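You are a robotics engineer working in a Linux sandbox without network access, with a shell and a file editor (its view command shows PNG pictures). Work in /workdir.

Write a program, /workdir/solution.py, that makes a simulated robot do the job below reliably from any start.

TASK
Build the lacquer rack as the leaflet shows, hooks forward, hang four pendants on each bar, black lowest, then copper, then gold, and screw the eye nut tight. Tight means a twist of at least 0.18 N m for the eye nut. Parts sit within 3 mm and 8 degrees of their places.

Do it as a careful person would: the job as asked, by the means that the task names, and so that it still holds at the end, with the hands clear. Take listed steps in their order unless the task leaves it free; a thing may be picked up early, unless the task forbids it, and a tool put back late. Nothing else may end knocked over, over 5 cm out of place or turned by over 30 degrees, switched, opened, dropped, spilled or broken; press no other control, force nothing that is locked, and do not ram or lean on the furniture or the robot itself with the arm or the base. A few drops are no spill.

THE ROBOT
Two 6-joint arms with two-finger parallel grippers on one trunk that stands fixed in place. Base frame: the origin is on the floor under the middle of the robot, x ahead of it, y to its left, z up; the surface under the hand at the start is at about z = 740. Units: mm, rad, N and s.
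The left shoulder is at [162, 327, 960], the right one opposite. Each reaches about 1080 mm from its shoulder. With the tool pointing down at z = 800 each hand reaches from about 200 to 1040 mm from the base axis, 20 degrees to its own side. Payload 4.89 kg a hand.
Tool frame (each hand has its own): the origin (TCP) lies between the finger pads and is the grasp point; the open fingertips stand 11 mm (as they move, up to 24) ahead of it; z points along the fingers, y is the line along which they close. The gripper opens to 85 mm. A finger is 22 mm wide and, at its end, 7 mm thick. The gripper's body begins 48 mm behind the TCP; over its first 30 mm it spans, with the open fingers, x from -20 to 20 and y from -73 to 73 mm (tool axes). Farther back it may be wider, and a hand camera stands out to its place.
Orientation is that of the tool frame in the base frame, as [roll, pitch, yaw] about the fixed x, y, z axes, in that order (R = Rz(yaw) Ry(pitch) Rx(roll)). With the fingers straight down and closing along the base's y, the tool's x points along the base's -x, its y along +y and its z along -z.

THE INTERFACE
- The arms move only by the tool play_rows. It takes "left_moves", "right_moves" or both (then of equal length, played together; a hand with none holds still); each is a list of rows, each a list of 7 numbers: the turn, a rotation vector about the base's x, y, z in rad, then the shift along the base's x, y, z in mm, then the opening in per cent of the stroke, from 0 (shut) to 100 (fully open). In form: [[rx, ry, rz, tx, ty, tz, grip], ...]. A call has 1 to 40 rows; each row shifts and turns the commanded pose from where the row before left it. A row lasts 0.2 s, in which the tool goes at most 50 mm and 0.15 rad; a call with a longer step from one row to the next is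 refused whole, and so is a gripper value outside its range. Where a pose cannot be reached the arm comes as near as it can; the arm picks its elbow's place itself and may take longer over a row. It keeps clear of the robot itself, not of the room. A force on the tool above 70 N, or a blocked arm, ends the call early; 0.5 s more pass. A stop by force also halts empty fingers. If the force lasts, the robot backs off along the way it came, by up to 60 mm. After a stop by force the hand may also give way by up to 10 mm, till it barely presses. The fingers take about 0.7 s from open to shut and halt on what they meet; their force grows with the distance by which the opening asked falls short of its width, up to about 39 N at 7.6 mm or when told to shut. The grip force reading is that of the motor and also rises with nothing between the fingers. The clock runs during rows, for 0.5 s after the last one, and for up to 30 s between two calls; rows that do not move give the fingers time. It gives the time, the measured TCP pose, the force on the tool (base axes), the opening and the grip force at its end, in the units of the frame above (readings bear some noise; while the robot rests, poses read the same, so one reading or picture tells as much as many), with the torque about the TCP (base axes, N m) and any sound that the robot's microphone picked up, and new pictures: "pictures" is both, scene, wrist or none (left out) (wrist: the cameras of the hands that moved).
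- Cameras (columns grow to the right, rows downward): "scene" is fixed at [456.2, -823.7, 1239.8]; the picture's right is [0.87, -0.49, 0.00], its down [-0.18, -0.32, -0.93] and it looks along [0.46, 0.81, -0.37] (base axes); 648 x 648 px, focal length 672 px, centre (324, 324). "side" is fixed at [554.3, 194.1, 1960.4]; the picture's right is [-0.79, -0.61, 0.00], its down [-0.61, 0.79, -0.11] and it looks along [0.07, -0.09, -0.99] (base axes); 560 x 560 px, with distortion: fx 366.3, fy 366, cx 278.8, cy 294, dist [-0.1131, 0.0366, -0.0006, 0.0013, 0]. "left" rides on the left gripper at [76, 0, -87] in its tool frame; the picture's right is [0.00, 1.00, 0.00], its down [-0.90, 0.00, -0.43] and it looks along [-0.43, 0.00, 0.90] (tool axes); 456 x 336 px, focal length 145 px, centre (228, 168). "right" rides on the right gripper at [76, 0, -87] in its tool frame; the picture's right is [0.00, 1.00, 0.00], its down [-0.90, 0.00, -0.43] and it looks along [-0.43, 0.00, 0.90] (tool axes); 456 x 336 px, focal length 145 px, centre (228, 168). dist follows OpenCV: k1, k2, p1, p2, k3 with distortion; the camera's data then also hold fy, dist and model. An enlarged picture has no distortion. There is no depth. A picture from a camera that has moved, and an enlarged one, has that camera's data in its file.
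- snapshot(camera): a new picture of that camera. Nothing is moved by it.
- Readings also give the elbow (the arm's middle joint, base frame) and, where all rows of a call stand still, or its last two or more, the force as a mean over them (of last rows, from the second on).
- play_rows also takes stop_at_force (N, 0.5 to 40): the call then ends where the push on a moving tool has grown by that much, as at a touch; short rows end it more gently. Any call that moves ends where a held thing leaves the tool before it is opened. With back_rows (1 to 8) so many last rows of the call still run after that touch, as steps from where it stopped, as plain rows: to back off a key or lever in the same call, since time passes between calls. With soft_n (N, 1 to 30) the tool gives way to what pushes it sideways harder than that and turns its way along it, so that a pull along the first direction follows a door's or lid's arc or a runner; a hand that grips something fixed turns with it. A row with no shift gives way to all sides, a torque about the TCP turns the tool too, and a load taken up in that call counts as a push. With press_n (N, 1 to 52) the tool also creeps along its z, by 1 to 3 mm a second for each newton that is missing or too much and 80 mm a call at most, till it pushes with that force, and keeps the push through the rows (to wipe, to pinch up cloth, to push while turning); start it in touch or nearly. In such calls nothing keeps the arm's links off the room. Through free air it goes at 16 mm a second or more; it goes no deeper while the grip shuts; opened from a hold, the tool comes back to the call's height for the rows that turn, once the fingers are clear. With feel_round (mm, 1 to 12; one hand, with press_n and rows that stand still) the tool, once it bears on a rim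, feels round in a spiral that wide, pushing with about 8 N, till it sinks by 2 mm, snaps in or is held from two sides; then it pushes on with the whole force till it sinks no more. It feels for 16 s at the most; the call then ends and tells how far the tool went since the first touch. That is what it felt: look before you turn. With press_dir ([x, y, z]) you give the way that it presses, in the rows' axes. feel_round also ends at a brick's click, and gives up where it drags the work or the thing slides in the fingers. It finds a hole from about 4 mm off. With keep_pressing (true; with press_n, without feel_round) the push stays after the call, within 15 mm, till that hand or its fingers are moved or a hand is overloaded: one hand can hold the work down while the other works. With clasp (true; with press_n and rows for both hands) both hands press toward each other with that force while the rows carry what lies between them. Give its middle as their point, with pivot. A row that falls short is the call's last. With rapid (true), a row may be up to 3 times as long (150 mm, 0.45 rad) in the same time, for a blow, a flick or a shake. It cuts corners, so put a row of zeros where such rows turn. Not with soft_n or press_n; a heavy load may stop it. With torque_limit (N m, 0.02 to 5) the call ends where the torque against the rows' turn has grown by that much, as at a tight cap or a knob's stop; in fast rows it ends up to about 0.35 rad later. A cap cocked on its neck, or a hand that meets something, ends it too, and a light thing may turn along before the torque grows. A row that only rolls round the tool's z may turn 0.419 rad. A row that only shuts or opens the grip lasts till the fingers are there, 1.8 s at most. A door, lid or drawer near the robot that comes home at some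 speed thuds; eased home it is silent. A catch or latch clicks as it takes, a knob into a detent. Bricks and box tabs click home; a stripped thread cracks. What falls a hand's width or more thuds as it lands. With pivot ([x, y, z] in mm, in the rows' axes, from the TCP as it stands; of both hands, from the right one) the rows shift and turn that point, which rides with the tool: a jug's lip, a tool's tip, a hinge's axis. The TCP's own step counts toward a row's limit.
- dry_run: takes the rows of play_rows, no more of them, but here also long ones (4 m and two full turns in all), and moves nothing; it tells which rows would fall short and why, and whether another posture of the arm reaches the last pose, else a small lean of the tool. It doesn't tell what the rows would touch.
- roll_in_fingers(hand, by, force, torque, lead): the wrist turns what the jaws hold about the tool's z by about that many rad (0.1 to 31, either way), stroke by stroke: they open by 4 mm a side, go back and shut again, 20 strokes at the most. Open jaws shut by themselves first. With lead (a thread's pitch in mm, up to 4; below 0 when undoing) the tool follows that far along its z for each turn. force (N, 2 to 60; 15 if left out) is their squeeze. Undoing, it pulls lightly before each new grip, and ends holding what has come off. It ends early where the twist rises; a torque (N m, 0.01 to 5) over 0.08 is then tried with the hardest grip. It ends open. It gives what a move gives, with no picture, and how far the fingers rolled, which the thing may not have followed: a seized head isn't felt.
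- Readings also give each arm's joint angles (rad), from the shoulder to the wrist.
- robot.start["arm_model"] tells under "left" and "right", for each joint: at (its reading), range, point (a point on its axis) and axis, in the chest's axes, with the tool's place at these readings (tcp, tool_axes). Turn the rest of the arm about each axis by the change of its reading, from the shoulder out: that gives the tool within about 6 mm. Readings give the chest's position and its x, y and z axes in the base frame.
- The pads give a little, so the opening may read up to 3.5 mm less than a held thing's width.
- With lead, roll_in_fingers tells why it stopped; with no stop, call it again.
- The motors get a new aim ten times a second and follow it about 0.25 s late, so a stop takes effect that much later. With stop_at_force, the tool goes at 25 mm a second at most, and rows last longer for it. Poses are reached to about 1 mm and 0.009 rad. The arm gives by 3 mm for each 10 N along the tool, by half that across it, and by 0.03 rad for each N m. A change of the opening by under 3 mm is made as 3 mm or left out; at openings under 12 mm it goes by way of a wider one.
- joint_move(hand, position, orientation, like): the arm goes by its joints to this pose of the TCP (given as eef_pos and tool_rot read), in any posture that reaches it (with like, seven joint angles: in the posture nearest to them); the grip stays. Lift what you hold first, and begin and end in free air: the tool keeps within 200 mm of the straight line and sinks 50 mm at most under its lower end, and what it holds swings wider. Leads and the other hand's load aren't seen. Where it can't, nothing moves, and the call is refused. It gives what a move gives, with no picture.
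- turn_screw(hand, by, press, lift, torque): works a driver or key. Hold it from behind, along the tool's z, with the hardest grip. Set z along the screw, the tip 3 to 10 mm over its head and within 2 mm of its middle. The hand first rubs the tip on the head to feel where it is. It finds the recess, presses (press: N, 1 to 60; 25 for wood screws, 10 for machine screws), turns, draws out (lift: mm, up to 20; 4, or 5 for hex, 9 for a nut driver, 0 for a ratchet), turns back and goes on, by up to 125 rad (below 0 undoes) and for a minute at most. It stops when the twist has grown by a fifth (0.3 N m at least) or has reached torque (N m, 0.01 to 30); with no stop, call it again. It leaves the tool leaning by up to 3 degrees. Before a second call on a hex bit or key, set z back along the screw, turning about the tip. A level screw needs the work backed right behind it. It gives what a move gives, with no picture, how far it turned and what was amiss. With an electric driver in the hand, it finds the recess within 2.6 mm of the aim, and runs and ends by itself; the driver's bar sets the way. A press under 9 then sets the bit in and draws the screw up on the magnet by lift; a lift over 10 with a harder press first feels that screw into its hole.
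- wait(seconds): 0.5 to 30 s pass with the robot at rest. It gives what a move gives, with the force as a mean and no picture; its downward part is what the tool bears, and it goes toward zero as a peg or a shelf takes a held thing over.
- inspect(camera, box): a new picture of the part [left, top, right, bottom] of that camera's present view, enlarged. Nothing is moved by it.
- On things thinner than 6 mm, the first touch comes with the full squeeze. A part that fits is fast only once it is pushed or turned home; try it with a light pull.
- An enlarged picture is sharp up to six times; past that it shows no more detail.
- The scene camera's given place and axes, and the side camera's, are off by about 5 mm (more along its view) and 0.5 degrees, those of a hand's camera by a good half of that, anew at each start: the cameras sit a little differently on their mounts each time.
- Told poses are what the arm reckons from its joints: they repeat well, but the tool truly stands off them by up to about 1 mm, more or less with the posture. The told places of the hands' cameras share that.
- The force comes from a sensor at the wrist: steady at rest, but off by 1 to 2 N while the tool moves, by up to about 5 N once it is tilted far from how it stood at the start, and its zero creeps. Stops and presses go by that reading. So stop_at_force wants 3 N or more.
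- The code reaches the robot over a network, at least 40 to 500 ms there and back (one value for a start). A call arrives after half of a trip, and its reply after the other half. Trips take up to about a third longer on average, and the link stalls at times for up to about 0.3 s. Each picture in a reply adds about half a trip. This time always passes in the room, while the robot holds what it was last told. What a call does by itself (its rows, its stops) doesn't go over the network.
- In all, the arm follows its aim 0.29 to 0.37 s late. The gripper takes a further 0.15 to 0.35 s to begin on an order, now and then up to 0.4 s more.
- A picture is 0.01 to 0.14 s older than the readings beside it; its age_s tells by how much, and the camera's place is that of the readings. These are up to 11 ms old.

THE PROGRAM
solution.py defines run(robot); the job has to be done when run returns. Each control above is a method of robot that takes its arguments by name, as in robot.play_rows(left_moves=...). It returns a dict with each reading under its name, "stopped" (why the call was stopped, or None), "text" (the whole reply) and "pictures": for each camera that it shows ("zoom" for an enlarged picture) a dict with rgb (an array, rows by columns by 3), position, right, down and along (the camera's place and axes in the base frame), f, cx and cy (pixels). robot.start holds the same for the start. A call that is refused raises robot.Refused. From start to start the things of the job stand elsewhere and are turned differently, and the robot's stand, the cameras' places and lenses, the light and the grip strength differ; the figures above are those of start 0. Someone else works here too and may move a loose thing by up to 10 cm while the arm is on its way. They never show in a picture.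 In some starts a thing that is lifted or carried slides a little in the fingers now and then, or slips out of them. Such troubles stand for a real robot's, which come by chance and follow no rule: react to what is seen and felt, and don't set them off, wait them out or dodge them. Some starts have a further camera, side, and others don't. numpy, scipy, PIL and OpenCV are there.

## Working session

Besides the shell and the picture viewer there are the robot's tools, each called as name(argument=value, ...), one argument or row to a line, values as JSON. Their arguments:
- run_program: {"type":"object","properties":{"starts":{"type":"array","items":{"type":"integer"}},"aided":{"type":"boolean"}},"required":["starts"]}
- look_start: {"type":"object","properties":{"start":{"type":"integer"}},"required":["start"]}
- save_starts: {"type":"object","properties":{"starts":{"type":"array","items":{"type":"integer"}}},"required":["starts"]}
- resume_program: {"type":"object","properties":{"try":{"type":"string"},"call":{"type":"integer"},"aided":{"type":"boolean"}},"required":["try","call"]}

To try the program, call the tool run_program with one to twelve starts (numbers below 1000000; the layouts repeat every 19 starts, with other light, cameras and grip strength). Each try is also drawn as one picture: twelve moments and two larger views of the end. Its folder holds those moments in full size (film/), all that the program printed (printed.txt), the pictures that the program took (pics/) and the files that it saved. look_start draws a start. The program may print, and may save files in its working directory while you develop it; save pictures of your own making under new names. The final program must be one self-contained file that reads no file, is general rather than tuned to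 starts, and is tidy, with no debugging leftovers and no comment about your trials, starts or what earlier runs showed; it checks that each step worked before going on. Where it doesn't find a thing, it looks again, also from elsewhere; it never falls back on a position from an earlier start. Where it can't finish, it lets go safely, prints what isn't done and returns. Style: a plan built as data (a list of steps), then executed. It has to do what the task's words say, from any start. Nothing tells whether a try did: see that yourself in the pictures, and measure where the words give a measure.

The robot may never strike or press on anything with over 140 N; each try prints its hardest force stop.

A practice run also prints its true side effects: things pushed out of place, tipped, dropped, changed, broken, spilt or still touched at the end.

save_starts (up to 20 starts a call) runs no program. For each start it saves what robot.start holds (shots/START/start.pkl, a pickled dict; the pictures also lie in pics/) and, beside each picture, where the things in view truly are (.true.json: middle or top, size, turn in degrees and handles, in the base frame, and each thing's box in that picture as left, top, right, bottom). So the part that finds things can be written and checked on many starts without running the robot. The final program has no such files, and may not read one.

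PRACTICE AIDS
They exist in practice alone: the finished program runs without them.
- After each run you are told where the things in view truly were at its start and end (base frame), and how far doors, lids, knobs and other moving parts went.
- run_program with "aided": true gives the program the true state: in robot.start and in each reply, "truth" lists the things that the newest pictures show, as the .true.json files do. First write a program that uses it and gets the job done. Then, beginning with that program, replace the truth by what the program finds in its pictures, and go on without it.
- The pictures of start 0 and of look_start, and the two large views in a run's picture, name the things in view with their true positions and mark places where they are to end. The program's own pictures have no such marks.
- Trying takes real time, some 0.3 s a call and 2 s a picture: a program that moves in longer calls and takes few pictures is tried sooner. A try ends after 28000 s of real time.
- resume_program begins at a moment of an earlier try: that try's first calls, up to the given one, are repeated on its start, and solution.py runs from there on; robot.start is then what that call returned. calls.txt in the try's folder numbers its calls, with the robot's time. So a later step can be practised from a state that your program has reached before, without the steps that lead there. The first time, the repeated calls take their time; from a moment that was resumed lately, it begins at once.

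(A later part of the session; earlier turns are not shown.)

```bash
cd /workdir; cat dev/src/55* dev/src/60*
```

```text
# ---------------------------------------------------------------- keeping clear

TRAVEL_ROOM = 15.0
BLOCKED = -100.0
ROW_SHIFT, ROW_TURN = 45.0, 0.125

# Places of the right hand (x, y, z, yaw, lean, roll); the left one mirrors them. The first is also where they wait.
LOOKOUTS = ((500, -410, 1050, 0, 0, 0), (510, -160, 1050, 0, 0, 0), (730, -160, 1050, 0, 0, 0),
            (720, -430, 1050, 0, 0, 0), (880, -430, 1080, 0, 20, -140), (860, -170, 1080, 15, 20, -140))
LOOKOUT_SHIFTS = ((0, 0, 0), (-45, -35, 10), (-20, 25, 25))


def lookout(hand, place, shift=(0, 0, 0)):
    x, y, z, yaw, lean, roll = place
    mirror = -SIDE[hand]
    return Pose((vec(x, y, z) + shift) * (1, mirror, 1), tool(mirror * yaw, lean, mirror * roll))


def home(hand):
    return lookout(hand, LOOKOUTS[0])


def link_balls(hand, pose):
    """Middles and radii of balls that enclose the arm from the elbow to the gripper, or None out of reach."""
    posture = arm_posture(hand, pose)
    if posture is None:
        return None
    (elbow, forearm, knee, wrist), along = posture[1], pose.R[:, 2]
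    rods = [(elbow, forearm, 14, 58), (forearm, knee + 25 * unit(knee - forearm), 7, 52),
            (knee, wrist + 20 * unit(wrist - knee), 6, 52), (wrist - 20 * along, wrist + 70 * along, 5, 48)]
    return (np.vstack([np.linspace(a, b, count) for a, b, count, _ in rods]),
            np.concatenate([np.full(count, radius) for *_, count, radius in rods]))


def chart(hand, pose):
    """A tool pose as place, lean and yaw. Straight lines in these numbers keep the wrist within its range."""
    axis = np.cross(-Z, pose.R[:, 2])
    lean = unit(axis + 1e-12) * math.atan2(np.linalg.norm(axis), -pose.R[2, 2])
    yaw = heading(-Rotation.from_rotvec(-lean).apply(pose.R[:, 0]))
    posture = arm_posture(hand, pose, slack=0.15)
    unwound = -SIDE[hand] * np.degrees(posture[0][0] - posture[0][5]) if posture else 0.0
    return np.r_[pose.p, lean[:2], np.radians(unwound + wrap(yaw - unwound))]


def unchart(place):
    return Pose(place[:3], Rotation.from_rotvec(np.r_[place[3:5], 0]).as_matrix() @ tool(np.degrees(place[5])))


def rows_between(a, b):
    return max(np.linalg.norm((b - a)[:3]) / ROW_SHIFT, np.linalg.norm((b - a)[3:]) / ROW_TURN)


@dataclass
class Load:
    """A shape that rides with the tool."""
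    shape: Shape
    pose: Pose


class Space:
    """What one arm has to keep clear of: the bench, all on it and the other arm."""

    def __init__(self, world, hand, other_pose, without=None, extra=()):
        balls, radii = link_balls(OTHER[hand], other_pose)
        spokes = np.vstack([np.eye(3), -np.eye(3)])[:, None] * (radii[:, None] + 30)
        clouds = [world.clutter, (balls + spokes).reshape(-1, 3), other_pose @ (1.3 * hand_shape(85).corners), *extra]
        clouds += [thing.pose @ thing.shape.skin for thing in world.things if thing is not without]
        points = np.vstack(clouds)
        self.hand, self.points = hand, points[np.argsort(points[:, 0])]
        self.tall = cKDTree(thin_out(points[points[:, 2] > TABLE + 30], 8.0))

    def distance(self, shape, pose, limit):
        corners = pose @ shape.corners
        low, high = corners.min(0) - limit, corners.max(0) + limit
        near = self.points[slice(*np.searchsorted(self.points[:, 0], (low[0], high[0])))]
        near = near[(near[:, 1] > low[1]) & (near[:, 1] < high[1]) & (near[:, 2] > low[2]) & (near[:, 2] < high[2])]
        return shape.distance((near - pose.p) @ pose.R, limit)

    def room(self, pose, gap, load=None, limit=TRAVEL_ROOM):
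        """How near arm, hand and load come to anything, up to a limit. Fingers and load may come near the bench."""
        links = link_balls(self.hand, pose)
        if links is None:
            return BLOCKED
        (balls, radii), hand = links, hand_shape(round(gap))
        corners, fingers = pose @ hand.corners, hand.corners[:, 2] > -30
        if corners[fingers, 2].min() < TABLE + 0.5:
            return BLOCKED
        trunk = np.vstack([corners, balls[14:] - radii[14:, None] * X])
        room = min(limit, corners[~fingers, 2].min() - TABLE, (balls[:, 2] - radii).min() - TABLE - 10,
                   (self.tall.query(balls, distance_upper_bound=120)[0] - radii).min() - 8,
                   np.maximum(trunk[:, 0] - TRUNK_FRONT, np.abs(trunk[:, 1]) - TRUNK_SIDE).min())
        room = self.distance(hand, pose, room)
        return self.distance(load.shape, pose @ load.pose, room) if load else room

    def along(self, poses, gap):
        """The least room of the empty hand on the straight stretches through some poses."""
        room = TRAVEL_ROOM
        for a, b in zip(poses, poses[1:]):
            for share in np.linspace(1, 0, int(np.linalg.norm(b.p - a.p) / 25) + 2):
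                room = self.room(Pose(a.p + share * (b.p - a.p), a.R), gap, limit=room)
                if room <= 0:
                    return room
        return room

    def route(self, start, goal, gap, load=None, margin=TRAVEL_ROOM):
        """The poses at the corners of the quickest free way to a goal, or None."""
        @functools.lru_cache(maxsize=None)
        def room(place):
            return self.room(unchart(np.array(place)), gap, load, margin)

        @functools.lru_cache(maxsize=None)
        def passable(a, b):
            need = max(min(room(a), room(b)) - 1.5, -3)
            count = int(3 * rows_between(np.array(a), np.array(b))) + 1
            order = sorted(range(1, count), key=lambda i: -(i & -i))
            return all(room(tuple(np.add(a, np.subtract(b, a) * i / count))) >= need for i in order)

        def free(places):
            return [place for place in map(tuple, places) if room(place) >= margin]

        def exits(place):
            back, home = -unchart(place).R[:, 2], unit((ARM_BASE[self.hand] - place[:3]) * (1, 1, 0))
            rises = [0, 35, 80, 140] + [rise for rise in vec(1030, 1090) - place[2] if rise > 160 or 0 < rise < 70]
            shifts = [rise * Z for rise in rises] + [70 * back, 160 * back, 100 * home + 50 * Z, 200 * home + 120 * Z]
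            return free(place + np.r_[shift, 0, 0, 0] for shift in shifts)

        a, b = chart(self.hand, start), chart(self.hand, goal)
        ways_out, ways_in = exits(a), exits(b)
        side = SIDE[self.hand]
        stops = [np.r_[x, side * y, z, (a + b)[3:] / 2] for x in (400, 580, 740) for y in (120, 330) for z in (930, 1070)]
        stops += [np.r_[u[:3] + rise * Z, v[3:]] for u, v in ((a, b), (b, a)) for rise in (35, 90)]
        ways = [[tuple(a), out, *stop, into, tuple(b)] for stop in [()] + [(stop,) for stop in free(stops)]
                for out in ways_out for into in ways_in]
        ways = [[place for place, last in zip(way, [None] + way) if place != last] for way in ways]
        ways.sort(key=lambda way: sum(rows_between(*np.array(leg)) + 1.5 for leg in zip(way, way[1:])))
        for way in ways:
            if all(passable(*leg) for leg in zip(way, way[1:])):
                return [unchart(np.array(place)) for place in way[1:]]
        return None


# ---------------------------------------------------------------- grips and moves

APPROACH = 75.0
LEAST_ROOM = 1.5
# In the foot's frame: what the work on the rack needs of the bench, and what the finished rack fills.
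WORK_AREA = box((-50, 105), (-150, 150), (0, 60))
FINISHED_RACK = Piece(box((-10, 35), (-140, 140), (0, POST_TOP))).skin(8.0)


@dataclass(eq=False)
class Grip:
    pose: Pose       # the tool in the thing's frame
    width: float     # of the thing between the pads, or None where it will turn as the fingers shut
    opening: float   # on the way in and out
    cost: float = 0.0


def grip_at(point, rotation, behind_tips, width, opening, cost=0.0, aside=0.0):
    """A grip that has a point of the thing some way behind the fingertips."""
    in_tool = vec(aside, 0, fingertip(width or 20) - behind_tips)
    return Grip(Pose(point - rotation @ in_tool, rotation), width, opening, cost)


def pinches():
    """Grips from any side on the nut as it lies; across the ring they stay above it."""
    lying = RESTS["nut"][0].pose
    grips = []
    for yaw, lean, roll in itertools.product(range(0, 360, 15), (0, 25, 42, 52), (0, 180)):
        askew, R = abs(wrap(2 * yaw)) / 2, tool(yaw, lean, roll)
        lowest = max(3 * math.cos(math.radians(lean)) + 8 * math.sin(math.radians(lean)), 9 if lean == 0 else 0)
        point = lying @ vec(0, 0, 5.5)
        point[2] = max(point[2], lowest + (14 if askew > 40 else 3))
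        grip = grip_at(point, R, 9 if lean == 0 else 3, None, 46, askew / 10 + lean / 25)
        grips.append(Grip(lying.inverse() @ grip.pose, grip.width, grip.opening, grip.cost))
    return grips


ROLLS = (0, 180)
# For each kind: the grips that can fit it to the rack, then those that can bring it to where the former work.
GRIPS = {
    "foot": [[grip_at((0, 0, 180), tool(yaw, lean, roll), 4, 16 if yaw % 180 == 0 else 8, 36, lean / 5 + 4 * (yaw % 180 == 0))
              for yaw in (90, -90, 0, 180) for lean in (0, 14, 26) for roll in ROLLS]],
    "sleeve": [[grip_at((0, 0, 36), tool(0, lean, roll), 10, 26, 42, cost) for lean, roll, cost in ((40, 0, 0), (48, 0, 2), (54, 180, 4))],
               [grip_at((0, 0, 36), tool(0, lean, roll), 6, 26, 38, lean / 20) for lean in (0, 20, 40, 54) for roll in ROLLS]],
    "bar": [[grip_at((0, 0, 14.5), tool(yaw, 40), 6.5, 22, 38) for yaw in (90, -90)],
            [grip_at((0, 0, 12), tool(yaw, lean, roll), 4.5 if lean else 9, 22, 36, lean / 20)
             for yaw in (90, -90) for lean in (0, 20, 40) for roll in ROLLS] +
            [grip_at((18, y, 9.5), tool(180, lean), 0, 5, 21, 5 + abs(lean - 35) / 4) for y in HOOKS[::2] for lean in (25, 35, 42)]],
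    "pendant": [[grip_at((0, 0, 0), tool(180, 15), 4.5, 50, 60, aside=-6)]],
    "nut": [[grip_at((0, 0, 4.5), tool(90), 0, 26, 44)],
            [grip_at((0, 0, 5), tool(0, 65.6, 180), 4, 26, 46), grip_at((0, 0, 5), tool(0, 56.6), 4, 26, 46, 2)] +
            [grip_at((0, 0, 4 + lean / 6), tool(90, lean, roll), 0, 26, 44, lean / 20) for lean in (0, 20, 40) for roll in ROLLS],
            pinches()],
}
SPINS = [Pose(R=turn(Z, yaw)) for yaw in range(0, 360, 15)]
# The turns that leave a kind of thing looking the same.
TWINS = {"foot": SPINS[:1], "bar": SPINS[:1], "pendant": SPINS[::12], "nut": SPINS[::12],
         "sleeve": SPINS + [Pose(SLEEVE_LENGTH * Z, turn(X, 180)) @ spin for spin in SPINS]}
LIFT = {"pendant": 55.0, "foot": 35.0}
ALMOST_UPRIGHT = Pose(R=turn(Y, 13))


def backed(pose, distance):
    return pose + -distance * pose.R[:, 2]


def way_in(kind, seat):
    """The poses through which a thing comes to its seat in the rack."""
    if kind == "pendant":
        hole = ((75, 15), (44, 14.5), (33, 13), (21, 4), (20.5, -2.5))
        return [seat @ Pose(vec(forward, 0, height - EYE_HEIGHT) - HUNG) for forward, height in hole]
    return [seat + (35 if kind == "foot" else TABLE + STUD_TOP + 4 - seat.p[2]) * Z, seat]


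def way_out(kind, pose):
    """Where the hand goes when it has let go of a thing in the rack."""
    if kind == "pendant":
        return pose + (20 * Z - 50 * unit(pose.R[:, 2] * (1, 1, 0)))
    return backed(pose, APPROACH)


@dataclass
class Move:
    thing: Thing
    hand: str
    grip: Grip
    twin: Pose           # the turn of the thing's frame that the grip refers to
    score: float
    target: Pose = None  # where the thing is to go
    final: bool = False  # whether that is its seat in the rack


def strain(hand, pose):
    """A cost for postures near the arm's limits."""
    joints = arm_posture(hand, pose)[0]
    return 3 * ramp(np.minimum(joints - JOINT_LOW, JOINT_HIGH - joints), 0.5, 0).max()


class Planner:
    """Chooses hand, grip and target for one thing."""

    def __init__(self, world, thing, site, rack_finished=False):
        self.world, self.thing, self.kind, self.site = world, thing, thing.kind, site
        extra = [site @ FINISHED_RACK] * rack_finished
        self.spaces = {hand: Space(world, hand, home(OTHER[hand]), thing, extra) for hand in HANDS}

    def later(self):
        return Planner(self.world, self.thing, self.site, rack_finished=True)

    def pick_room(self, hand, grip, pose):
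        """The room for gripping the thing at a pose, or for leaving it there."""
        at, space = pose @ grip.pose, self.spaces[hand]
        if at.R[2, 2] > -0.5:
            return BLOCKED
        room = space.room(at, grip.width or 20)
        if room >= LEAST_ROOM:
            room = min(room, space.along([backed(at, APPROACH), at], grip.opening))
        if room >= LEAST_ROOM:
            room = space.room(at + LIFT.get(self.kind, 20) * Z, grip.width or 20, limit=room)
        return room

    def picks(self, grips, pose):
        for hand, grip, twin in itertools.product(HANDS, grips, TWINS[self.kind]):
            room = self.pick_room(hand, grip, pose @ twin)
            if room >= LEAST_ROOM:
                score = min(room, 12) - grip.cost - strain(hand, pose @ twin @ grip.pose)
                yield Move(self.thing, hand, grip, twin, score - (SIDE[hand] * pose.p[1] < 0))

    def best_picks(self, grips):
        return sorted(self.picks(grips, self.thing.pose), key=lambda move: -move.score)

    def seatings(self, hand, grip, seat):
        """Scores and poses of the ways to bring the thing to its seat with a grip."""
        space = self.spaces[hand]
        for twin in SPINS if self.kind in ("sleeve", "nut") else SPINS[:1]:
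            poses = [pose @ twin @ grip.pose for pose in way_in(self.kind, seat)]
            room = space.along(poses, grip.width)
            if room >= LEAST_ROOM:
                room = min(room, space.along([way_out(self.kind, poses[-1]), poses[-1]], grip.opening))
            if room >= LEAST_ROOM:
                facing = abs(wrap(np.degrees(chart(hand, poses[0])[5])))
                yield min(room, 12) - max(strain(hand, pose) for pose in poses) - facing / 60, seat @ twin

    def direct(self, seat):
        """The best move that takes the thing from where it is to its seat, or None."""
        moves, seatings = [], {}
        for move in self.best_picks(GRIPS[self.kind][0]):
            key = move.hand, move.grip
            if key not in seatings:
                seatings[key] = max(self.seatings(move.hand, move.grip, seat), key=lambda pair: pair[0], default=None)
                if seatings[key]:
                    score, target = seatings[key]
                    way = np.linalg.norm((target.p - self.thing.pose.p)[:2])
                    moves.append(replace(move, score=move.score + score - way / 80, target=target, final=True))
        return max(moves, key=lambda move: move.score, default=None)

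    def free_places(self, lie):
        """Poses on free bench outside the rack's site for the thing as it is turned in `lie`, the nearest first."""
        taken = [thing.pose @ thing.shape.skin for thing in self.world.things if thing is not self.thing]
        taken = np.vstack(taken + [self.site @ Piece(WORK_AREA).skin(6.0)])
        away = cKDTree(thin_out(taken[:, :2], 5.0)).query(FLOOR[..., :2], distance_upper_bound=100)[0]
        away = np.minimum(away, self.world.elbow_room - 20)
        outline_ = thin_out((self.thing.shape.skin @ lie.T)[:, :2], 10.0)
        middles = FLOOR[::4, ::4][away[::4, ::4] > 30]
        places = []
        for yaw in range(0, 360, 30):
            cells = (middles[:, None, :2] + outline_ @ turn(Z, yaw)[:2, :2].T - FLOOR[0, 0, :2]) / (3 * CELL)
            room = ndimage.map_coordinates(away, np.moveaxis(cells, -1, 0), order=0).min(1)
            cost = np.linalg.norm(middles - self.thing.pose.p, axis=1) + abs(wrap(yaw)) / 3 - 4 * np.minimum(room, 50)
            places += [(c, Pose(middle, turn(Z, yaw) @ lie)) for c, middle, r in zip(cost, middles, room) if r > 24]
        return [pose for _, pose in sorted(places, key=lambda pair: pair[0])]

    def resting(self, pose, grip):
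        """The pose raised or lowered till the thing, or else a finger, comes down on the bench."""
        lowest = min((pose @ self.thing.shape.corners)[:, 2].min(),
                     (pose @ grip.pose @ hand_shape(round(grip.width or 20)).corners)[:, 2].min() - 1)
        return pose + (TABLE - lowest) * Z

    @functools.lru_cache(maxsize=None)
    def fits(self, hand, grip):
        """Whether a hand can bring the thing to the rack with a grip."""
        return self.kind != "bar" or any(self.seatings(hand, grip, self.site @ Pose((PLATE_TOP + SLEEVE_LENGTH) * Z)))

    def handy(self, pose, level=0):
        """Whether a grip of a level will work well on the thing at a pose, however far the rack has grown."""
        return any(pick.score > 8 and self.fits(pick.hand, pick.grip) for pick in self.later.picks(GRIPS[self.kind][level], pose))

    def relocation(self, level):
        """A move with grips of a level to a free place where grips of the level before work, or None."""
        stand_up = self.kind == "nut" and level == 1 and self.thing.pose.R[2, 2] < 0.5
        for move in self.best_picks(GRIPS[self.kind][level])[:4]:
            lie = (self.thing.pose @ move.twin).R
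            for place in self.free_places(ALMOST_UPRIGHT.R if stand_up else lie)[:1500]:
                target = self.resting(place, move.grip)
                if arm_posture(move.hand, target @ move.grip.pose, slack=-0.2) is None:
                    continue
                rest = flat(*target.p[:2]) if stand_up else target
                if self.pick_room(move.hand, move.grip, target) >= 7 and self.handy(rest, level - 1):
                    return replace(move, target=target)
        return None
```

```bash
cd /workdir; cat dev/src/70* dev/src/80*
```

```text
# ---------------------------------------------------------------- the arms in motion

STROKE = 85.0
FINEST_PIXEL = 0.3   # mm; the shapes aren't known any better


class Trouble(Exception):
    """A step didn't go as it should; it is tried again after a new look."""


class Arm:
    """One arm with its gripper and camera."""

    def __init__(self, robot, hand, readings):
        self.robot, self.hand, self.readings = robot, hand, readings
        self.lens = robot.start["pictures"][hand]
        self.opening, self.mount, self.calibration, self.bench = STROKE, NOMINAL_MOUNT, 0.0, None

    @property
    def pose(self):
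        turned_by = Rotation.from_euler("xyz", self.readings[f"{self.hand}_tool_rot"])
        return Pose(self.readings[f"{self.hand}_eef_pos"], turned_by.as_matrix())

    @property
    def gap(self):
        return self.readings[f"{self.hand}_finger_gap"]

    def call(self, control, **arguments):
        """Runs a control of the robot and tells why it stopped, if it did."""
        try:
            reply = getattr(self.robot, control)(**arguments)
        except self.robot.Refused as refusal:
            raise Trouble(f"{control} was refused: {refusal}") from None
        self.readings.update(reply)
        return reply["stopped"]

    def row(self, step=np.zeros(6)):
        return [*map(float, step[3:]), *map(float, step[:3]), min(100.0, 100 * self.opening / STROKE)]

    def rows(self, poses, pace=1.0, pause=True):
        """Rows that lead through poses on straight stretches."""
        rows, here = [], self.pose
        for pose in poses:
            a, b = chart(self.hand, here), chart(self.hand, pose)
            for place in np.linspace(a, b, int(rows_between(a, b) / pace) + 2)[1:]:
                rows.append(self.row(here.step_to(unchart(place))))
                here = unchart(place)
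            rows += [self.row()] * pause
        return rows

    def play(self, rows, **options):
        for first in range(0, len(rows), 40):
            if stopped := self.call("play_rows", **{f"{self.hand}_moves": rows[first:first + 40]}, **options):
                return stopped
        return None

    def go(self, poses, pace=1.0):
        """Moves through free air."""
        stopped = self.play(self.rows(poses, pace))
        if stopped or np.linalg.norm(self.pose.p - poses[-1].p) > 12:
            raise Trouble(f"the {self.hand} hand didn't get there: {stopped or 'out of reach'}")

    def feel(self, poses, force, pace=0.25):
        """Moves gently, up to a touch."""
        return self.play(self.rows(poses, pace, pause=False), stop_at_force=force)

    def set_opening(self, opening):
        self.opening = opening
        self.play([self.row()])

    def enlarge(self, box_):
        return self.robot.inspect(camera=self.hand, box=[int(round(edge)) for edge in box_])["pictures"]["zoom"]

    def view(self, box_):
        return View(self.enlarge(box_), self.pose @ self.mount, self.pose, self.gap, self.bench)

    def look(self, points, margin=12.0):
        """A view that is enlarged round some points."""
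        local = (self.pose @ self.mount).inverse() @ points
        depth = np.maximum(local[:, 2:], 20)
        pixels = np.vstack([(local[:, :2] + side * margin) / depth for side in (-1, 1)])
        pixels = np.clip(pixels * self.lens["f"] + (self.lens["cx"], self.lens["cy"]), 0, PICTURE_SIZE)
        finest = min(6.0, np.median(depth) / FINEST_PIXEL / self.lens["f"])
        size = PICTURE_SIZE * min(1.0, max(1 / finest, *(np.ptp(pixels, axis=0) / PICTURE_SIZE)))
        corner = np.clip((pixels.min(0) + pixels.max(0) - size) / 2, 0, PICTURE_SIZE - size)
        return self.view([*corner, *(corner + size)])

    def calibrate(self):
        """Finds the camera's place on the hand; the fingers must be open."""
        mount, quality = calibrate_mount(self.enlarge((114, 140, 342, 308)))
        if quality > self.calibration:
            self.mount, self.calibration = mount, quality


# ---------------------------------------------------------------- the job

TIGHT = 0.28
ARM_SAG = 5.0   # under the foot's weight
TRIES = 7


class Job:
    """Carries out the steps of the plan."""

    def __init__(self, robot):
        readings = dict(robot.start)
        self.arms = {hand: Arm(robot, hand, readings) for hand in HANDS}
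        self.world, self.site, self.surveys = World(), None, 0
        self.carrying = None   # the move whose thing is in a hand

    # ------------------------------------------------ getting about

    @property
    def foot(self):
        return self.world.all("foot")[0]

    def space(self, hand, without=None):
        return Space(self.world, hand, self.arms[OTHER[hand]].pose, without)

    def planner(self, thing):
        return Planner(self.world, thing, self.site)

    def travel(self, arm, goal, opening=None, first=(), held=None):
        """Takes a free way to a pose, after some fixed first poses; `held` is the carried thing's pose in the tool."""
        thing = self.carrying.thing if held else None
        heavy = bool(thing) and thing.kind == "foot"
        gap = arm.gap if opening is None else opening
        way = self.space(arm.hand, thing).route((arm.pose, *first)[-1], goal, gap, held and Load(thing.shape, held),
                                                TRAVEL_ROOM + 12 * heavy)
        if way is None:
            raise Trouble(f"there is no free way for the {arm.hand} hand")
        if opening is not None:
            arm.opening = opening
        arm.go([*first, *way], 0.5 if heavy else 1.0)

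    def park(self, hand):
        if np.linalg.norm(self.arms[hand].pose.p - home(hand).p) > 15:
            self.travel(self.arms[hand], home(hand))

    def move_both(self, poses):
        rows = {hand: self.arms[hand].rows([poses[hand]]) for hand in HANDS}
        length = max(map(len, rows.values()))
        moves = {f"{hand}_moves": rows[hand] + [self.arms[hand].row()] * (length - len(rows[hand])) for hand in HANDS}
        if stopped := self.arms["left"].call("play_rows", **moves):
            raise Trouble(f"the hands didn't get to their lookouts: {stopped}")

    # ------------------------------------------------ looking

    def survey(self):
        """Looks over the whole bench with both hands, from other places each time."""
        shift = LOOKOUT_SHIFTS[self.surveys % len(LOOKOUT_SHIFTS)]
        self.surveys += 1
        views = {hand: [] for hand in HANDS}
        for arm in self.arms.values():
            arm.opening = STROKE
        for place in LOOKOUTS:
            self.move_both({hand: lookout(hand, place, shift) for hand in HANDS})
            for hand, arm in self.arms.items():
                if arm.calibration < 0.75:
                    arm.calibrate()
                views[hand].append(arm.view((85, 0, 370, 210)))
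        for place in LOOKOUTS[4], LOOKOUTS[0]:
            self.move_both({hand: lookout(hand, place) for hand in HANDS})
        for hand, arm in self.arms.items():
            arm.bench = bench_colour(views[hand])
            for view in views[hand]:
                view.camera, view.bench = view.hand_pose @ arm.mount, arm.bench
        self.world.read(views["left"] + views["right"])

    def refit(self, thing, views, free, least=0.5):
        """Measures a thing anew and tells whether it was seen."""
        found = fit(thing.shape, thing.colour, thing.pose, views, free, self.world.around(thing))
        if found.match >= least:
            thing.pose = found.pose
        return found.match >= least

    def see_resting(self, arm, thing, spread=3.0):
        """Measures a thing that rests on the bench or in its slot."""
        size = np.linalg.norm(thing.shape.corners[:, :2], axis=1).max()
        free = freedoms(x=spread, y=spread, rz=min(np.degrees(spread / size), 2 * spread))
        if thing.kind == "pendant":
            free = freedoms(thing.pose.R, x=1.5, y=2, z=0.5, rx=3, ry=2)
        elif thing.kind == "sleeve" and abs(thing.pose.R[2, 2]) > 0.5:
            free = free[:2]
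        return self.refit(thing, [arm.look(thing.pose @ thing.shape.corners, 10 + 2 * spread)], free)

    def see_held(self, arm, move, held):
        """Where the thing sits between the fingers now."""
        thing, at = move.thing, arm.pose
        if arm.gap < move.grip.width - 4:
            raise Trouble(f"the {thing.name} has left the fingers")
        thing.pose = at @ held
        free = freedoms(at.R, x=1.5, z=1.5, ry=2.5)
        if thing.kind in ("nut", "pendant"):
            free = np.vstack([free, freedoms(thing.pose.R, **{"rz" if thing.kind == "nut" else "rx": 3})])
        self.refit(thing, [arm.look(thing.pose @ thing.shape.corners)], free)
        return at.inverse() @ thing.pose

    def see_post(self, arm, thing):
        """How far the post's top stands from where it is believed to be."""
        foot = self.foot.pose
        view = arm.look(foot @ box((-8, 8), (-8, 8), (POST_TOP - 25, STUD_TOP)))
        others = [(other.shape, other.pose) for other in self.world.things if other is thing or other.placed]
        others = [(shape, pose) for shape, pose in others if shape is not SHAPES["foot"]]
        across = unit(np.cross(Z, foot.p - view.camera.p))
        found = fit(SHAPES["post"], "steel", foot, [view], np.array([np.r_[1.5 * across, 0, 0, 0], np.r_[0.7 * Z, 0, 0, 0]]), others)
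        return (found.pose.p - foot.p) * (1, 1, 0) * (found.match > 0.35)

    # ------------------------------------------------ picking up and putting down

    def pick(self, move):
        """Grips a thing and gives its pose in the tool frame."""
        arm, thing, grip = self.arms[move.hand], move.thing, move.grip
        self.park(OTHER[move.hand])
        thing.pose = thing.pose @ move.twin
        self.travel(arm, backed(thing.pose @ grip.pose, APPROACH), grip.opening)
        if not self.see_resting(arm, thing):
            raise Trouble(f"the {thing.name} isn't where it was")
        at = thing.pose @ grip.pose
        arm.feel([backed(at, APPROACH - 25), at], 10)
        if np.linalg.norm(arm.pose.p - at.p) > 2.5:
            raise Trouble(f"something is in the way at the {thing.name}")
        arm.set_opening(0)
        if abs(arm.gap - grip.width) > 3.5 if grip.width else arm.gap < 4:
            arm.set_opening(grip.opening)
            raise Trouble(f"the fingers missed the {thing.name}")
        self.carrying = move
        return grip.pose.inverse()

    def carry(self, move, held, pose):
        arm = self.arms[move.hand]
        self.travel(arm, pose @ held.inverse(), first=[arm.pose + LIFT.get(move.thing.kind, 20) * Z], held=held)

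    def let_go(self, move, held):
        arm = self.arms[move.hand]
        move.thing.pose = arm.pose @ held
        arm.set_opening(move.grip.opening)
        self.carrying = None

    def put_down(self, move, held):
        arm, thing = self.arms[move.hand], move.thing
        at = move.target @ held.inverse()
        self.carry(move, held, move.target + LIFT.get(thing.kind, 20) * Z)
        if thing.kind == "foot":
            arm.go([at + -ARM_SAG * Z], 0.15)
        else:
            arm.feel([at + -1.0 * Z], 5)
            if arm.pose.p[2] > at.p[2] + 5:
                raise Trouble(f"something is under the {thing.name}")
            arm.go([arm.pose + 0.7 * Z])
        self.let_go(move, held)
        arm.go([backed(arm.pose, APPROACH)])
        thing.pose = move.target
        if thing.kind == "nut":
            near = np.linalg.norm((BENCH - move.target.p)[..., :2], axis=-1) < 55
            view = arm.look(move.target.p[None], 60)
            found = [one for one in search([view], "nut", "gold", near, 2, self.world.around(thing)) if one.match > 0.55]
            thing.pose = found[0].pose if found else thing.pose
        elif thing.kind == "foot":
            found = self.measure_rack(8)
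        else:
            found = self.see_resting(arm, thing, 4)
        if not found:
            raise Trouble(f"the {thing.name} didn't stay where it was put")

    def measure_rack(self, spread=2.0):
        """Measures the foot and its post from both sides."""
        foot, whole, close = self.foot, [], []
        for hand in sorted(HANDS, key=lambda hand: np.linalg.norm(self.arms[hand].pose.p - foot.pose.p)):
            arm, top = self.arms[hand], foot.pose @ box((-8, 8), (-8, 8), (POST_TOP - 30, STUD_TOP))
            self.park(OTHER[hand])
            self.travel(arm, backed(Pose(top.mean(0) + 45 * Z, tool(-45 * SIDE[hand], 30)), 70), 60)
            whole.append(arm.look(foot.pose @ foot.shape.corners, 10 + 2 * spread))
            close.append(arm.look(top, 10 + 2 * spread))
        stack = [(thing.shape, thing.pose) for thing in self.world.things if thing.placed and thing is not foot]
        found = fit(foot.shape, foot.colour, foot.pose, whole, freedoms(x=spread, y=spread, rz=spread / 2), stack)
        post = fit(SHAPES["post"], "steel", found.pose, close, freedoms(x=1, y=1), stack)
        if found.match > 0.5:
            self.world.shift_rack(post.pose if post.match > 0.35 else found.pose)
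        return found.match > 0.5

    # ------------------------------------------------ fitting things to the rack

    def aim(self, move, held, aside):
        """Brings a thing near the stud and measures both. Gives the tool's poses over the stud and at the seat."""
        arm = self.arms[move.hand]
        over, seat = way_in(move.thing.kind, move.target)
        self.carry(move, held, over + aside)
        held = self.see_held(arm, move, held)
        shift = self.see_post(arm, move.thing)
        return held, (over + shift) @ held.inverse(), (seat + shift) @ held.inverse()

    def thread(self, move, held):
        """Slides a sleeve or a bar down the post."""
        arm, thing = self.arms[move.hand], move.thing
        aside = self.foot.pose.R @ (-24, 0, 6) if thing.kind == "bar" else 3 * Z
        held, over, seat = self.aim(move, held, aside)
        arm.go([over + 2 * Z], 0.4)
        for _ in range(3):
            arm.feel([over, seat + -3 * Z], 15)
            if arm.pose.p[2] < seat.p[2] + 2.5:
                break
            if arm.pose.p[2] > over.p[2] - 28:
                arm.play([arm.row()] * 5, press_n=10, feel_round=4, press_dir=[0, 0, -1])
            over, seat = arm.pose + -Z, Pose((*arm.pose.p[:2], seat.p[2]), arm.pose.R)
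        else:
            raise Trouble(f"the {thing.name} doesn't slide down the post")
        self.let_go(move, held)
        thing.pose, thing.placed = move.target, True
        arm.go([way_out(thing.kind, arm.pose)])
        self.check_seated(arm, thing, freedoms(move.target.R, x=0.7, y=0.7, z=1.5, rx=0.7, rz=1))

    def hang(self, move, held):
        """Hangs a pendant on its hook."""
        arm, pendant = self.arms[move.hand], move.thing
        bar = min((bar for bar in self.world.all("bar") if bar.placed), key=lambda bar: abs(bar.pose.p[2] - move.target.p[2]))
        hook = Pose(HUNG + min(HOOKS, key=lambda y: np.linalg.norm(bar.pose @ (y * Y) - move.target.p)) * Y)
        self.carry(move, held, way_in("pendant", move.target)[0])
        held = self.see_held(arm, move, held)
        self.refit(bar, [arm.look(bar.pose @ hook @ box((-25, 15), (-90, 90), (10, 26)))], freedoms(bar.pose.R, rx=1, rz=0.7, y=0.5))
        seat = Pose((bar.pose @ hook).p, move.target.R)
        path = [pose @ held.inverse() for pose in way_in("pendant", seat)[1:]]
        arm.feel(path, 8, 0.12)
        if np.linalg.norm(arm.pose.p - path[-1].p) > 5:
            arm.go([pose for pose in path[::-1] if pose.p[2] > arm.pose.p[2]] + [backed(path[0], 30)], 0.2)
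            raise Trouble(f"the {pendant.name} doesn't go over its hook")
        self.let_go(move, held)
        pendant.pose, pendant.placed = seat, True
        arm.go([way_out("pendant", arm.pose)], 0.6)
        self.check_seated(arm, pendant, freedoms(seat.R, x=1.5, y=1.5, z=1.5, rx=2, ry=3, rz=3))

    def screw(self, move, held):
        """Sets the nut on the stud and turns it tight."""
        arm, nut = self.arms[move.hand], move.thing
        held, over, seat = self.aim(move, held, 4 * Z - 16 * (move.target @ held.inverse()).R[:, 0])
        arm.go([over + -2 * Z], 0.3)
        arm.play([arm.row()] * 5, press_n=8, feel_round=4)
        if arm.pose.p[2] > over.p[2] - 7:
            raise Trouble("the nut doesn't find the stud")
        for _ in range(8):
            if stopped := arm.call("roll_in_fingers", hand=move.hand, by=31, lead=1, torque=TIGHT, force=20):
                break
        arm.opening = arm.gap
        height = arm.pose.p[2] - seat.p[2]
        self.let_go(move, held)
        nut.pose, nut.placed = Pose(move.target.p, nut.pose.R), True
        arm.go([backed(arm.pose, APPROACH)])
        if not stopped or "twist" not in stopped or abs(height) > 3:
            raise Trouble(f"the nut isn't tight on the top bar: {stopped}")

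    def check_seated(self, arm, thing, free):
        seat = thing.pose
        if not self.refit(thing, [arm.look(seat @ thing.shape.corners)], free, 0.4) or np.linalg.norm(thing.pose.p - seat.p) > 6:
            thing.placed = False
            raise Trouble(f"the {thing.name} isn't seen in its place")

    # ------------------------------------------------ steps

    def choose_site(self):
        """Where the rack is built: in front of the stands, facing the robot, where both hands reach its top."""
        x, y, _ = np.mean([stand.pose.p for stand in self.world.all("stand")], 0)
        sites = [flat(max(x - 305, 520) + dx, np.clip(y, -130, 130) + dy, 180) for dx in (0, 20) for dy in (0, -30, 30)]
        return max(sites, key=lambda site: min(self.world.free_round(site @ WORK_AREA).min(), 15))

    def bring_nearer(self, things):
        """Moves one of some things to a free place from which it is easier to take."""
        for level in (1, 2):
            for thing in things:
                if level < len(GRIPS[thing.kind]) and (move := self.planner(thing).relocation(level)):
                    return self.put_down(move, self.pick(move))
        raise Trouble(f"no grip on the {things[0].name} is free")

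    def find(self):
        self.survey()
        if lacking := self.world.lacking():
            raise Trouble(f"not found: {', '.join(lacking)}")
        return True

    def clear_site(self):
        self.site = self.site or self.choose_site()
        area = Shape([WORK_AREA])
        in_the_way = [thing for thing in self.world.things if thing.kind not in ("foot", "stand")
                      and area.distance(self.site.inverse() @ (thing.pose @ thing.shape.skin)) < 3]
        if in_the_way:
            self.bring_nearer(in_the_way)
        return not in_the_way

    def set_foot(self):
        if not self.clear_site():
            return False
        step = self.foot.pose.step_to(self.site)
        if np.linalg.norm(step[:3]) < 30 and abs(step[5]) < 0.1:
            self.foot.placed = True
            return True
        move = self.planner(self.foot).direct(self.site)
        if move is None:
            raise Trouble("no grip on the foot is free")
        self.put_down(move, self.pick(move))
        return False

    def lay_out_bars(self):
        """Brings the bars nearer that the arm couldn't reach past the growing rack."""
        far = [bar for bar in self.world.all("bar") if not self.planner(bar).handy(bar.pose)]
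        if far:
            self.bring_nearer(sorted(far, key=lambda bar: bar.pose.p[0]))
        return not far

    def fit_part(self, kind, colour, seat):
        loose = [thing for thing in self.world.all(kind) if thing.colour == colour and not thing.placed]
        if not loose:
            raise Trouble(f"no loose {kind} is in sight")
        moves = [move for thing in loose if (move := self.planner(thing).direct(self.foot.pose @ seat))]
        if not moves:
            self.bring_nearer(sorted(loose, key=lambda thing: thing.pose.p[0]))
            return False
        move = max(moves, key=lambda move: move.score)
        {"sleeve": self.thread, "bar": self.thread, "pendant": self.hang, "nut": self.screw}[kind](move, self.pick(move))
        return True

    def withdraw(self):
        for hand in HANDS:
            self.park(hand)
        return True

    def recover(self):
        """Empties the hands and looks at everything again."""
        if self.carrying:
            arm = self.arms[self.carrying.hand]
            arm.set_opening(self.carrying.grip.opening)
            self.carrying = None
        self.withdraw()
        self.survey()


@dataclass
class Step:
    what: str
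    action: object     # a method of Job; it tells whether the step is done, or has only come nearer
    arguments: tuple = ()


def make_plan():
    plan = [Step("find the parts", Job.find), Step("stand the foot facing forward", Job.set_foot),
            Step("lay the bars within reach", Job.lay_out_bars)]
    height = PLATE_TOP
    for tier, colour in enumerate(("black", "copper", "gold"), 1):
        plan.append(Step(f"sleeve {tier}", Job.fit_part, ("sleeve", "white", Pose(height * Z))))
        height += SLEEVE_LENGTH
        plan.append(Step(f"bar {tier}", Job.fit_part, ("bar", "green", Pose(height * Z))))
        plan += [Step(f"{colour} pendant {number}", Job.fit_part, ("pendant", colour, Pose(HUNG + (0, y, height))))
                 for number, y in enumerate(HOOKS, 1)]
        height += HUB_HEIGHT
    return plan + [Step("eye nut", Job.fit_part, ("nut", "gold", Pose(height * Z))), Step("hands clear", Job.withdraw)]


def carry_out(job, step):
    """Works at a step till it is done, and tells whether it is."""
    troubled = False
    for _ in range(TRIES):
        try:
            if troubled:
                job.recover()
            troubled = False
            if step.action(job, *step.arguments):
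                return True
        except Trouble as trouble:
            print(f"{step.what}: {trouble}")
            troubled = True
    return False


def run(robot):
    job, plan = Job(robot), make_plan()
    for number, step in enumerate(plan):
        if not carry_out(job, step):
            print("Not done:", ", ".join(later.what for later in plan[number:]))
            return
    print("The rack is built.")
```

```bash
cd /workdir; cat dev/mock.py dev/mockall.sh dev/build.sh dev/x/trace.py dev/x/rec.py dev/common.py dev/recs.py dev/call.py dev/pic.py
```

```text
"""offline planner test with perfect perception: python3 dev/mock.py LAYOUT..."""
exec(open('/workdir/dev/common.py').read())
class Fake:
    class Refused(Exception): pass
    def __init__(s,n):
        s.start=shot(n); s.s=dict(s.start,pictures={},stopped=None); s.P={h:tpose(s.s,h) for h in HANDS}; s.n=0; s.job=None
    def play_rows(s,**kw):
        s.n+=1; s.s['stopped']=None
        for h in HANDS:
            P=s.P[h]; rows=kw.get(h+'_moves',[])
            assert len(rows)<=40
            for r in rows:
                assert np.linalg.norm(r[3:6])<=50 and np.linalg.norm(r[:3])<=.15,r
                P=P.nudged(np.r_[r[3:6],r[:3]])
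                if arm_posture(h,P,.1) is None: print('   NO IK',h,P.p.round(),P.R[:,2].round(2))
            if rows:
                g=rows[-1][6]*.85; s.s[h+'_finger_gap']=g if g>0 else (s.move.grip.width or 22); n=len(rows)
            if 'feel_round' in kw and rows: P=P+-9*Z
            s.P[h]=P; s.s[h+'_eef_pos']=P.p.tolist(); s.s[h+'_tool_rot']=Rotation.from_matrix(P.R).as_euler('xyz').tolist()
        s.s['time']+=1.3+.2*n*(2 if 'stop_at_force' in kw else 1); return dict(s.s)
    def roll_in_fingers(s,hand,**kw):
        s.P[hand]=s.P[hand]+-5*Z; s.s[hand+'_eef_pos']=s.P[hand].p.tolist(); s.s['time']+=200; return dict(s.s,stopped='twist')
def survey(self):
    for p in LOOKOUTS[:1]: self.move_both({h:lookout(h,p) for h in HANDS})
    if self.world.things:
        pickle.dump(([(t.kind,t.colour,t.pose.p,t.pose.R,t.placed) for t in self.world.things],self.site and self.site.p),open(f'/tmp/stuck{S}.pkl','wb')); raise SystemExit('RESURVEY')
    T,self.world.clutter,self.world.elbow_room=pickle.load(open(f'/workdir/dev/cache/W{S}.pkl','rb'))
    self.world.things=[Thing(k,c,Pose(p,R)) for k,c,p,R in T]
Job.survey=survey
Arm.look=lambda s,*a: type('V',(),dict(camera=s.pose@s.mount))
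fit=lambda shape,colour,pose,*a: Fit(pose,1,1,100)
def search(views,kind,*a):
    t=R.move.target
    return [Fit(flat(*t.p[:2],77) if t.R[2,2]>.9 else t,1)]
_pick=Job.pick
def pick(self,move):
    R.move=move; t=move.thing; at=t.pose@move.twin@move.grip.pose; lv=[i for i,L in enumerate(GRIPS[t.kind]) if any(g is move.grip for g in L)][0]
    if VERB or t.kind!='pendant' and (lv or move.score<12): print(f"  {t.name} ({t.pose.p[0]:.0f},{t.pose.p[1]:.0f}) {move.hand[0]} L{lv} w{move.grip.width} lean{angle(at.R[:,2],-Z):.0f}>{heading(at.R[:,2]):.0f} s{move.score:.0f}"+('' if move.final else f" -> ({move.target.p[0]:.0f},{move.target.p[1]:.0f})"),end=';')
    return _pick(self,move)
Job.pick=pick
VERB='-v' in sys.argv
for S in [int(a) for a in sys.argv[1:] if a!='-v']:
    t=time.time(); R=Fake(S); print(f'{S}:',end='')
    try: run(R)
    except SystemExit as e: print(e)
    print(f'   [{R.n} calls, sim {R.s["time"]:.0f} s, cpu {time.time()-t:.0f} s]',flush=True)
cd /workdir; export OMP_NUM_THREADS=1 OPENBLAS_NUM_THREADS=1
(timeout 560 python3 dev/mock.py 0 1 2 3 4 5 6 7 8 > /tmp/mA.txt 2>&1 & timeout 560 python3 dev/mock.py 9 10 11 12 13 14 15 16 17 18 > /tmp/mB.txt 2>&1; wait); cat /tmp/mA.txt /tmp/mB.txt
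cd /workdir; if [ "$1" = final ]; then cat dev/src/*.py > solution.py; else cat dev/src/*.py dev/x/trace.py dev/x/rec.py "$@" > solution.py; fi; python3 -c "import ast;ast.parse(open('/workdir/solution.py').read())"; wc -l solution.py


# ---- dev harness: logs fits and moves to trace.txt
_T = open('trace.txt', 'w'); _S = dict(job=None, troubles=0, quiet=False)
def _log(*a):
    j = _S['job']; arm = j.arms['left']
    print(f"[{arm.robot.n} {arm.readings['time']:.0f}s]", *a, file=_T, flush=True)
def _f(v, d=1): return '(' + ','.join(f'{x:.{d}f}' for x in v) + ')'
_init = Job.__init__
def _new_init(self, robot): _init(self, robot); _S['job'] = self
Job.__init__ = _new_init
_fit = fit
def fit(shape, colour, pose, views, free, others=(), **kw):
    r = _fit(shape, colour, pose, views, free, others, **kw)
    if not _S['quiet']:
        import sys
        kind = [k for k, s in SHAPES.items() if s is shape]; d = pose.step_to(r.pose)
        who = sys._getframe(1).f_code.co_name; who = sys._getframe(2).f_code.co_name if who == 'refit' else who
        _log('  fit', who, kind[0] if kind else '?', f'm{r.match:.2f} e{r.extra:.2f} n{r.count}', 'd', _f(d[:3]), _f(np.degrees(d[3:])), 'at', _f(r.pose.p), f'{heading(r.pose.R[:, 0]):.1f}')
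    return r
_read = World.read
def _new_read(self, *a, **k):
    _S['quiet'] = True
    try: return _read(self, *a, **k)
    finally:
        _S['quiet'] = False
        _log('survey', [(t.name[:6], _f(t.pose.p, 0)) for t in self.things if not t.placed and t.kind not in ('pendant', 'stand')], self.lacking())
World.read = _new_read
_pick = Job.pick
def _new_pick(self, move):
    t = move.thing; at = t.pose @ move.twin @ move.grip.pose
    _log('PICK', t.name, _f(t.pose.p, 0), move.hand, f'w{move.grip.width} lean{angle(at.R[:, 2], -Z):.0f}>{heading(at.R[:, 2]):.0f} s{move.score:.0f}', '->', _f(move.target.p, 0))
    return _pick(self, move)
Job.pick = _new_pick
_call = Arm.call
def _new_call(self, control, **kw):
    stopped = _call(self, control, **kw); r = self.readings; h = self.hand
    rows = kw.get(h + '_moves', ())
    if stopped or len(kw) > 1 or len(rows) == 1:
        _log('  ', control[:4], h[0], len(rows), {k[:5]: v for k, v in kw.items() if 'moves' not in k and k != 'hand'}, _f(r[h + '_eef_pos']), 'F', _f(r[h + '_contact_force']), 'gap', self.gap, (stopped or '')[:90])
    return stopped
Arm.call = _new_call
_Trouble = Trouble.__init__
def _new_trouble(self, *a):
    _log('TROUBLE', *a); _S['troubles'] += 1
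    if _S['troubles'] > MAX_TROUBLES: raise RuntimeError('too many troubles: ' + a[0])
Trouble.__init__ = _new_trouble
MAX_TROUBLES = 3


# ---- dev harness: records every call and reply
import pickle as _pickle, time as _time, traceback as _tb, zlib as _zlib
def _pack(r):
    r = dict(r)
    if r.get('pictures'):
        r['pictures'] = {k: dict(p, rgb=cv2.imencode('.png', p['rgb'])[1].tobytes()) for k, p in r['pictures'].items()}
    return r
class _Rec:
    def __init__(s, robot):
        s._r = robot; s.start = robot.start; s.Refused = robot.Refused
        s._f = open('rec.pkl', 'wb'); _pickle.dump(('start', {}, _pack(robot.start)), s._f); s.n = 0
    def __getattr__(s, name):
        def call(**kw):
            try:
                r = getattr(s._r, name)(**kw)
            except s.Refused as e:
                _pickle.dump((name, kw, str(e)), s._f); s._f.flush(); raise
            s.n += 1
            _pickle.dump((name, kw, _pack(r)), s._f); s._f.flush()
            return r
        return call
_run = run
def run(robot):
    t = _time.time(); r = _Rec(robot)
    try: _run(r)
    finally: print(f'[{r.n} calls, wall {_time.time()-t:.0f} s, cpu {_time.process_time():.0f} s, began {_time.strftime("%H:%M:%S", _time.gmtime(t))}]')
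import sys,pickle,json,glob,time; sys.path.insert(0,'/workdir/dev')
import recs
from montage import montage
exec(compile(recs.source(),'src','exec'))
np.set_printoptions(precision=2,suppress=True,linewidth=200)
def tpose(s,h): return Pose(s[h+'_eef_pos'],Rotation.from_euler('xyz',s[h+'_tool_rot']).as_matrix())
def told(p): return Pose(p['position'],np.array([p['right'],p['down'],p['along']]).T)
def truth(start):
    T={}
    for f in glob.glob(f'/workdir/shots/{start%19}/pics/*.true.json'):
        for t in json.load(open(f))['things']: T[(t['name'],tuple(t['centre']))]=t
    return list(T.values())
def tpart(t):
    n=t['name']; c=np.array(t['centre']); R=turn(Z,t['yaw']-90)
    if 'foot' in n: return 'foot',Pose(c-25*R[:,0]-119*Z,R)
    if 'bar' in n: return 'bar',Pose(c-11.5*R[:,0]-8*Z,R)
    if 'sleeve' in n: return 'sleeve',Pose(c-27*Z)
    return n.split()[0],Pose(c,R)
def shot(s): return pickle.load(open(f'/workdir/shots/{s}/start.pkl','rb'))
def survey_views(run,zoom=True):
    P=recs.pics(run); M={}
    for p in P:
        if p['cam'] in HANDS and 280<p['f']<300 and p['cam'] not in M: M[p['cam']]=calibrate_mount(p)[0]
    V=[]
    for p in P:
        if p['cam'] in HANDS and (200<p['f']<280 if zoom else p['f']<200):
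            h=p['cam']; T=tpose(p['state'],h); v=View(p,T@M[h],T,p['state'][h+'_finger_gap']); v.name=h; v.raw=p['rgb']; V.append(v)
    return V
def with_bench(V):
    for h in HANDS:
        b=bench_colour([v for v in V if v.name==h])
        for v in V:
            if v.name==h: v.bench=b
    return V
def draw(v,items,k=2,crop=None):
    im=cv2.resize(getattr(v,'raw',v.rgb.astype('u1')),None,fx=k,fy=k,interpolation=cv2.INTER_CUBIC); U=[]
    for shape,pose,*o in items:
        p,n,c=outline(shape,pose,v,*o); uv=(v.project(p)+.5)*k-.5; U.append(uv)
        for u,cc in zip(uv,c): im[int(round(u[1])),int(round(u[0]))]=(255,0,255) if cc else (0,255,255)
    if crop:
        U=np.vstack(U); m=((U.min(0)+U.max(0))/2 if len(U) else np.array([400,300])).astype(int); x=np.clip(m[0]-crop//2,0,im.shape[1]-crop); y=np.clip(m[1]-crop//2,0,im.shape[0]-crop); im=im[y:y+crop,x:x+crop]
    return im
def cached(s):
    V=[]
    for p,c,h,b,n in pickle.load(open(f'/workdir/dev/cache/V{s}.pkl','rb')):
        v=View(p,Pose(*c),Pose(*h),85,b); v.name=n; v.raw=p['rgb']; V.append(v)
    return V
def world(S,stuck=False):
    w=World(); T,w.clutter,w.elbow_room=pickle.load(open(f'/workdir/dev/cache/W{S}.pkl','rb'))
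    w.things=[Thing(k,c,Pose(p,R)) for k,c,p,R in T]
    if stuck:
        T,site=pickle.load(open(f'/tmp/stuck{S}.pkl','rb')); w.things=[Thing(k,c,Pose(p,R),pl) for k,c,p,R,pl in T]; w.site=flat(*site[:2],180)
    return w
def why(space,pose,gap):
    links=link_balls(space.hand,pose)
    if links is None: return 'IK'
    (balls,radii),hand=links,hand_shape(round(gap)); corners,fingers=pose@hand.corners,hand.corners[:,2]>-30
    trunk=np.vstack([corners,balls[14:]-radii[14:,None]*X])
    d=dict(tip=corners[fingers,2].min()-TABLE,body=corners[~fingers,2].min()-TABLE,armT=(balls[:,2]-radii).min()-TABLE-10,arm=(space.tall.query(balls,distance_upper_bound=120)[0]-radii).min()-8,trunk=np.maximum(trunk[:,0]-TRUNK_FRONT,np.abs(trunk[:,1])-TRUNK_SIDE).min(),hand=space.distance(hand,pose,15))
    return ' '.join(f'{k}={v:.1f}' for k,v in d.items() if v<15)
def plan_view(w,marks=(),k=.55):
    im=np.full((int(1000*k),int(1320*k),3),235,'u1'); px=lambda P:np.c_[(660-P[:,1])*k,(1200-P[:,0])*k].round().astype(np.int32)
    er=cv2.resize((w.elbow_room>0).astype('u1')[::-1,::-1],im.shape[1::-1],interpolation=0); im[er==0]=170
    C=w.clutter[np.argsort(w.clutter[:,2])]
    for u,z in zip(px(C),C[:,2]): cv2.circle(im,tuple(map(int,u)),2,(int(min(255,(z-740)*1.2)),80,int(max(0,200-(z-740)))),-1)
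    col=dict(green=(0,150,0),white=(255,255,255),slate=(60,70,100),gold=(220,180,0),black=(0,0,0),copper=(200,90,30),brown=(120,80,40))
    for t in w.things:
        for pc in t.shape.pieces: cv2.fillConvexPoly(im,cv2.convexHull(px(t.pose@pc.corners)),col[t.colour])
    for P,c in marks:
        for u in px(np.atleast_2d(P)): cv2.circle(im,tuple(map(int,u)),2,c,-1)
    return im
import pickle,cv2,numpy as np,sys,glob
sys.path.insert(0,'/workdir/dev')
from montage import montage
def unpack(r):
    if isinstance(r,dict) and r.get('pictures'):
        r=dict(r,pictures={k:dict(p,rgb=cv2.imdecode(np.frombuffer(p['rgb'],'u1'),1)) for k,p in r['pictures'].items()})
    return r
def load(run,raw=False):
    f=open(f'/workdir/runs/{run}/rec.pkl','rb'); out=[]
    while True:
        try: n,kw,r=pickle.load(f)
        except (EOFError,pickle.UnpicklingError): return out
        out.append((n,kw,r if raw else unpack(r)))
def pics(run):
    st={}; out=[]
    for i,(n,kw,r) in enumerate(load(run)):
        if isinstance(r,str): continue
        st.update({k:v for k,v in r.items() if k!='pictures'})
        for k,p in (r.get('pictures') or {}).items(): out.append(dict(p,cam=kw.get('camera',k) if k=='zoom' else k,zoom=k=='zoom',state=dict(st),call=i))
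    return out
def source(*nums):
    return ''.join(open(f).read() for f in sorted(glob.glob('/workdir/dev/src/*.py')) if not nums or int(f.split('/')[-1][:2])<=nums[0])
if __name__=='__main__':
    P=pics(sys.argv[1]); idx=eval('list('+sys.argv[2]+')',dict(P=P,Z=[i for i,p in enumerate(P) if p['zoom']]))
    montage([P[i]['rgb'] for i in idx],'/workdir/dev/v/m1.png',int(sys.argv[3]),int(sys.argv[4]) if len(sys.argv)>4 else None,[f"{i} c{P[i]['call']} {P[i]['cam']}" for i in idx])
"""python3 dev/call.py RUN N...: shows calls"""
exec(open('/workdir/dev/common.py').read())
L=[c for c in recs.load(sys.argv[1],raw=True) if not isinstance(c[2],str)]
for n in map(int,sys.argv[2:]):
    name,kw,r=L[n]; print('--',n,name,{k:v for k,v in kw.items() if 'moves' not in k})
    for h in HANDS:
        if h+'_moves' in kw:
            for k,g in itertools.groupby(np.round(kw[h+'_moves'],2).tolist(),key=lambda r:tuple(np.round(r[3:6]))): g=list(g); print('   ',h,len(g),'x',g[0])
    hs=[h for h in HANDS if h+'_moves' in kw or kw.get('hand')==h]
    print('   ',[l for l in r['text'].split('\n') if l and not l.startswith(('chest',*[OTHER[h] for h in hs if len(hs)==1])) and 'elbow' not in l and 'joint' not in l and '_rot' not in l])
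"""python3 dev/pic.py RUN cols size call..."""
exec(open('/workdir/dev/common.py').read())
L=[c for c in recs.load(sys.argv[1],raw=True) if not isinstance(c[2],str)]
N=list(map(int,sys.argv[4:])); ims=[list(recs.unpack(L[n][2])['pictures'].values())[0]['rgb'] for n in N]
montage(ims,'/workdir/dev/v/m1.png',int(sys.argv[2]),int(sys.argv[3]) or None,list(map(str,N)))
```

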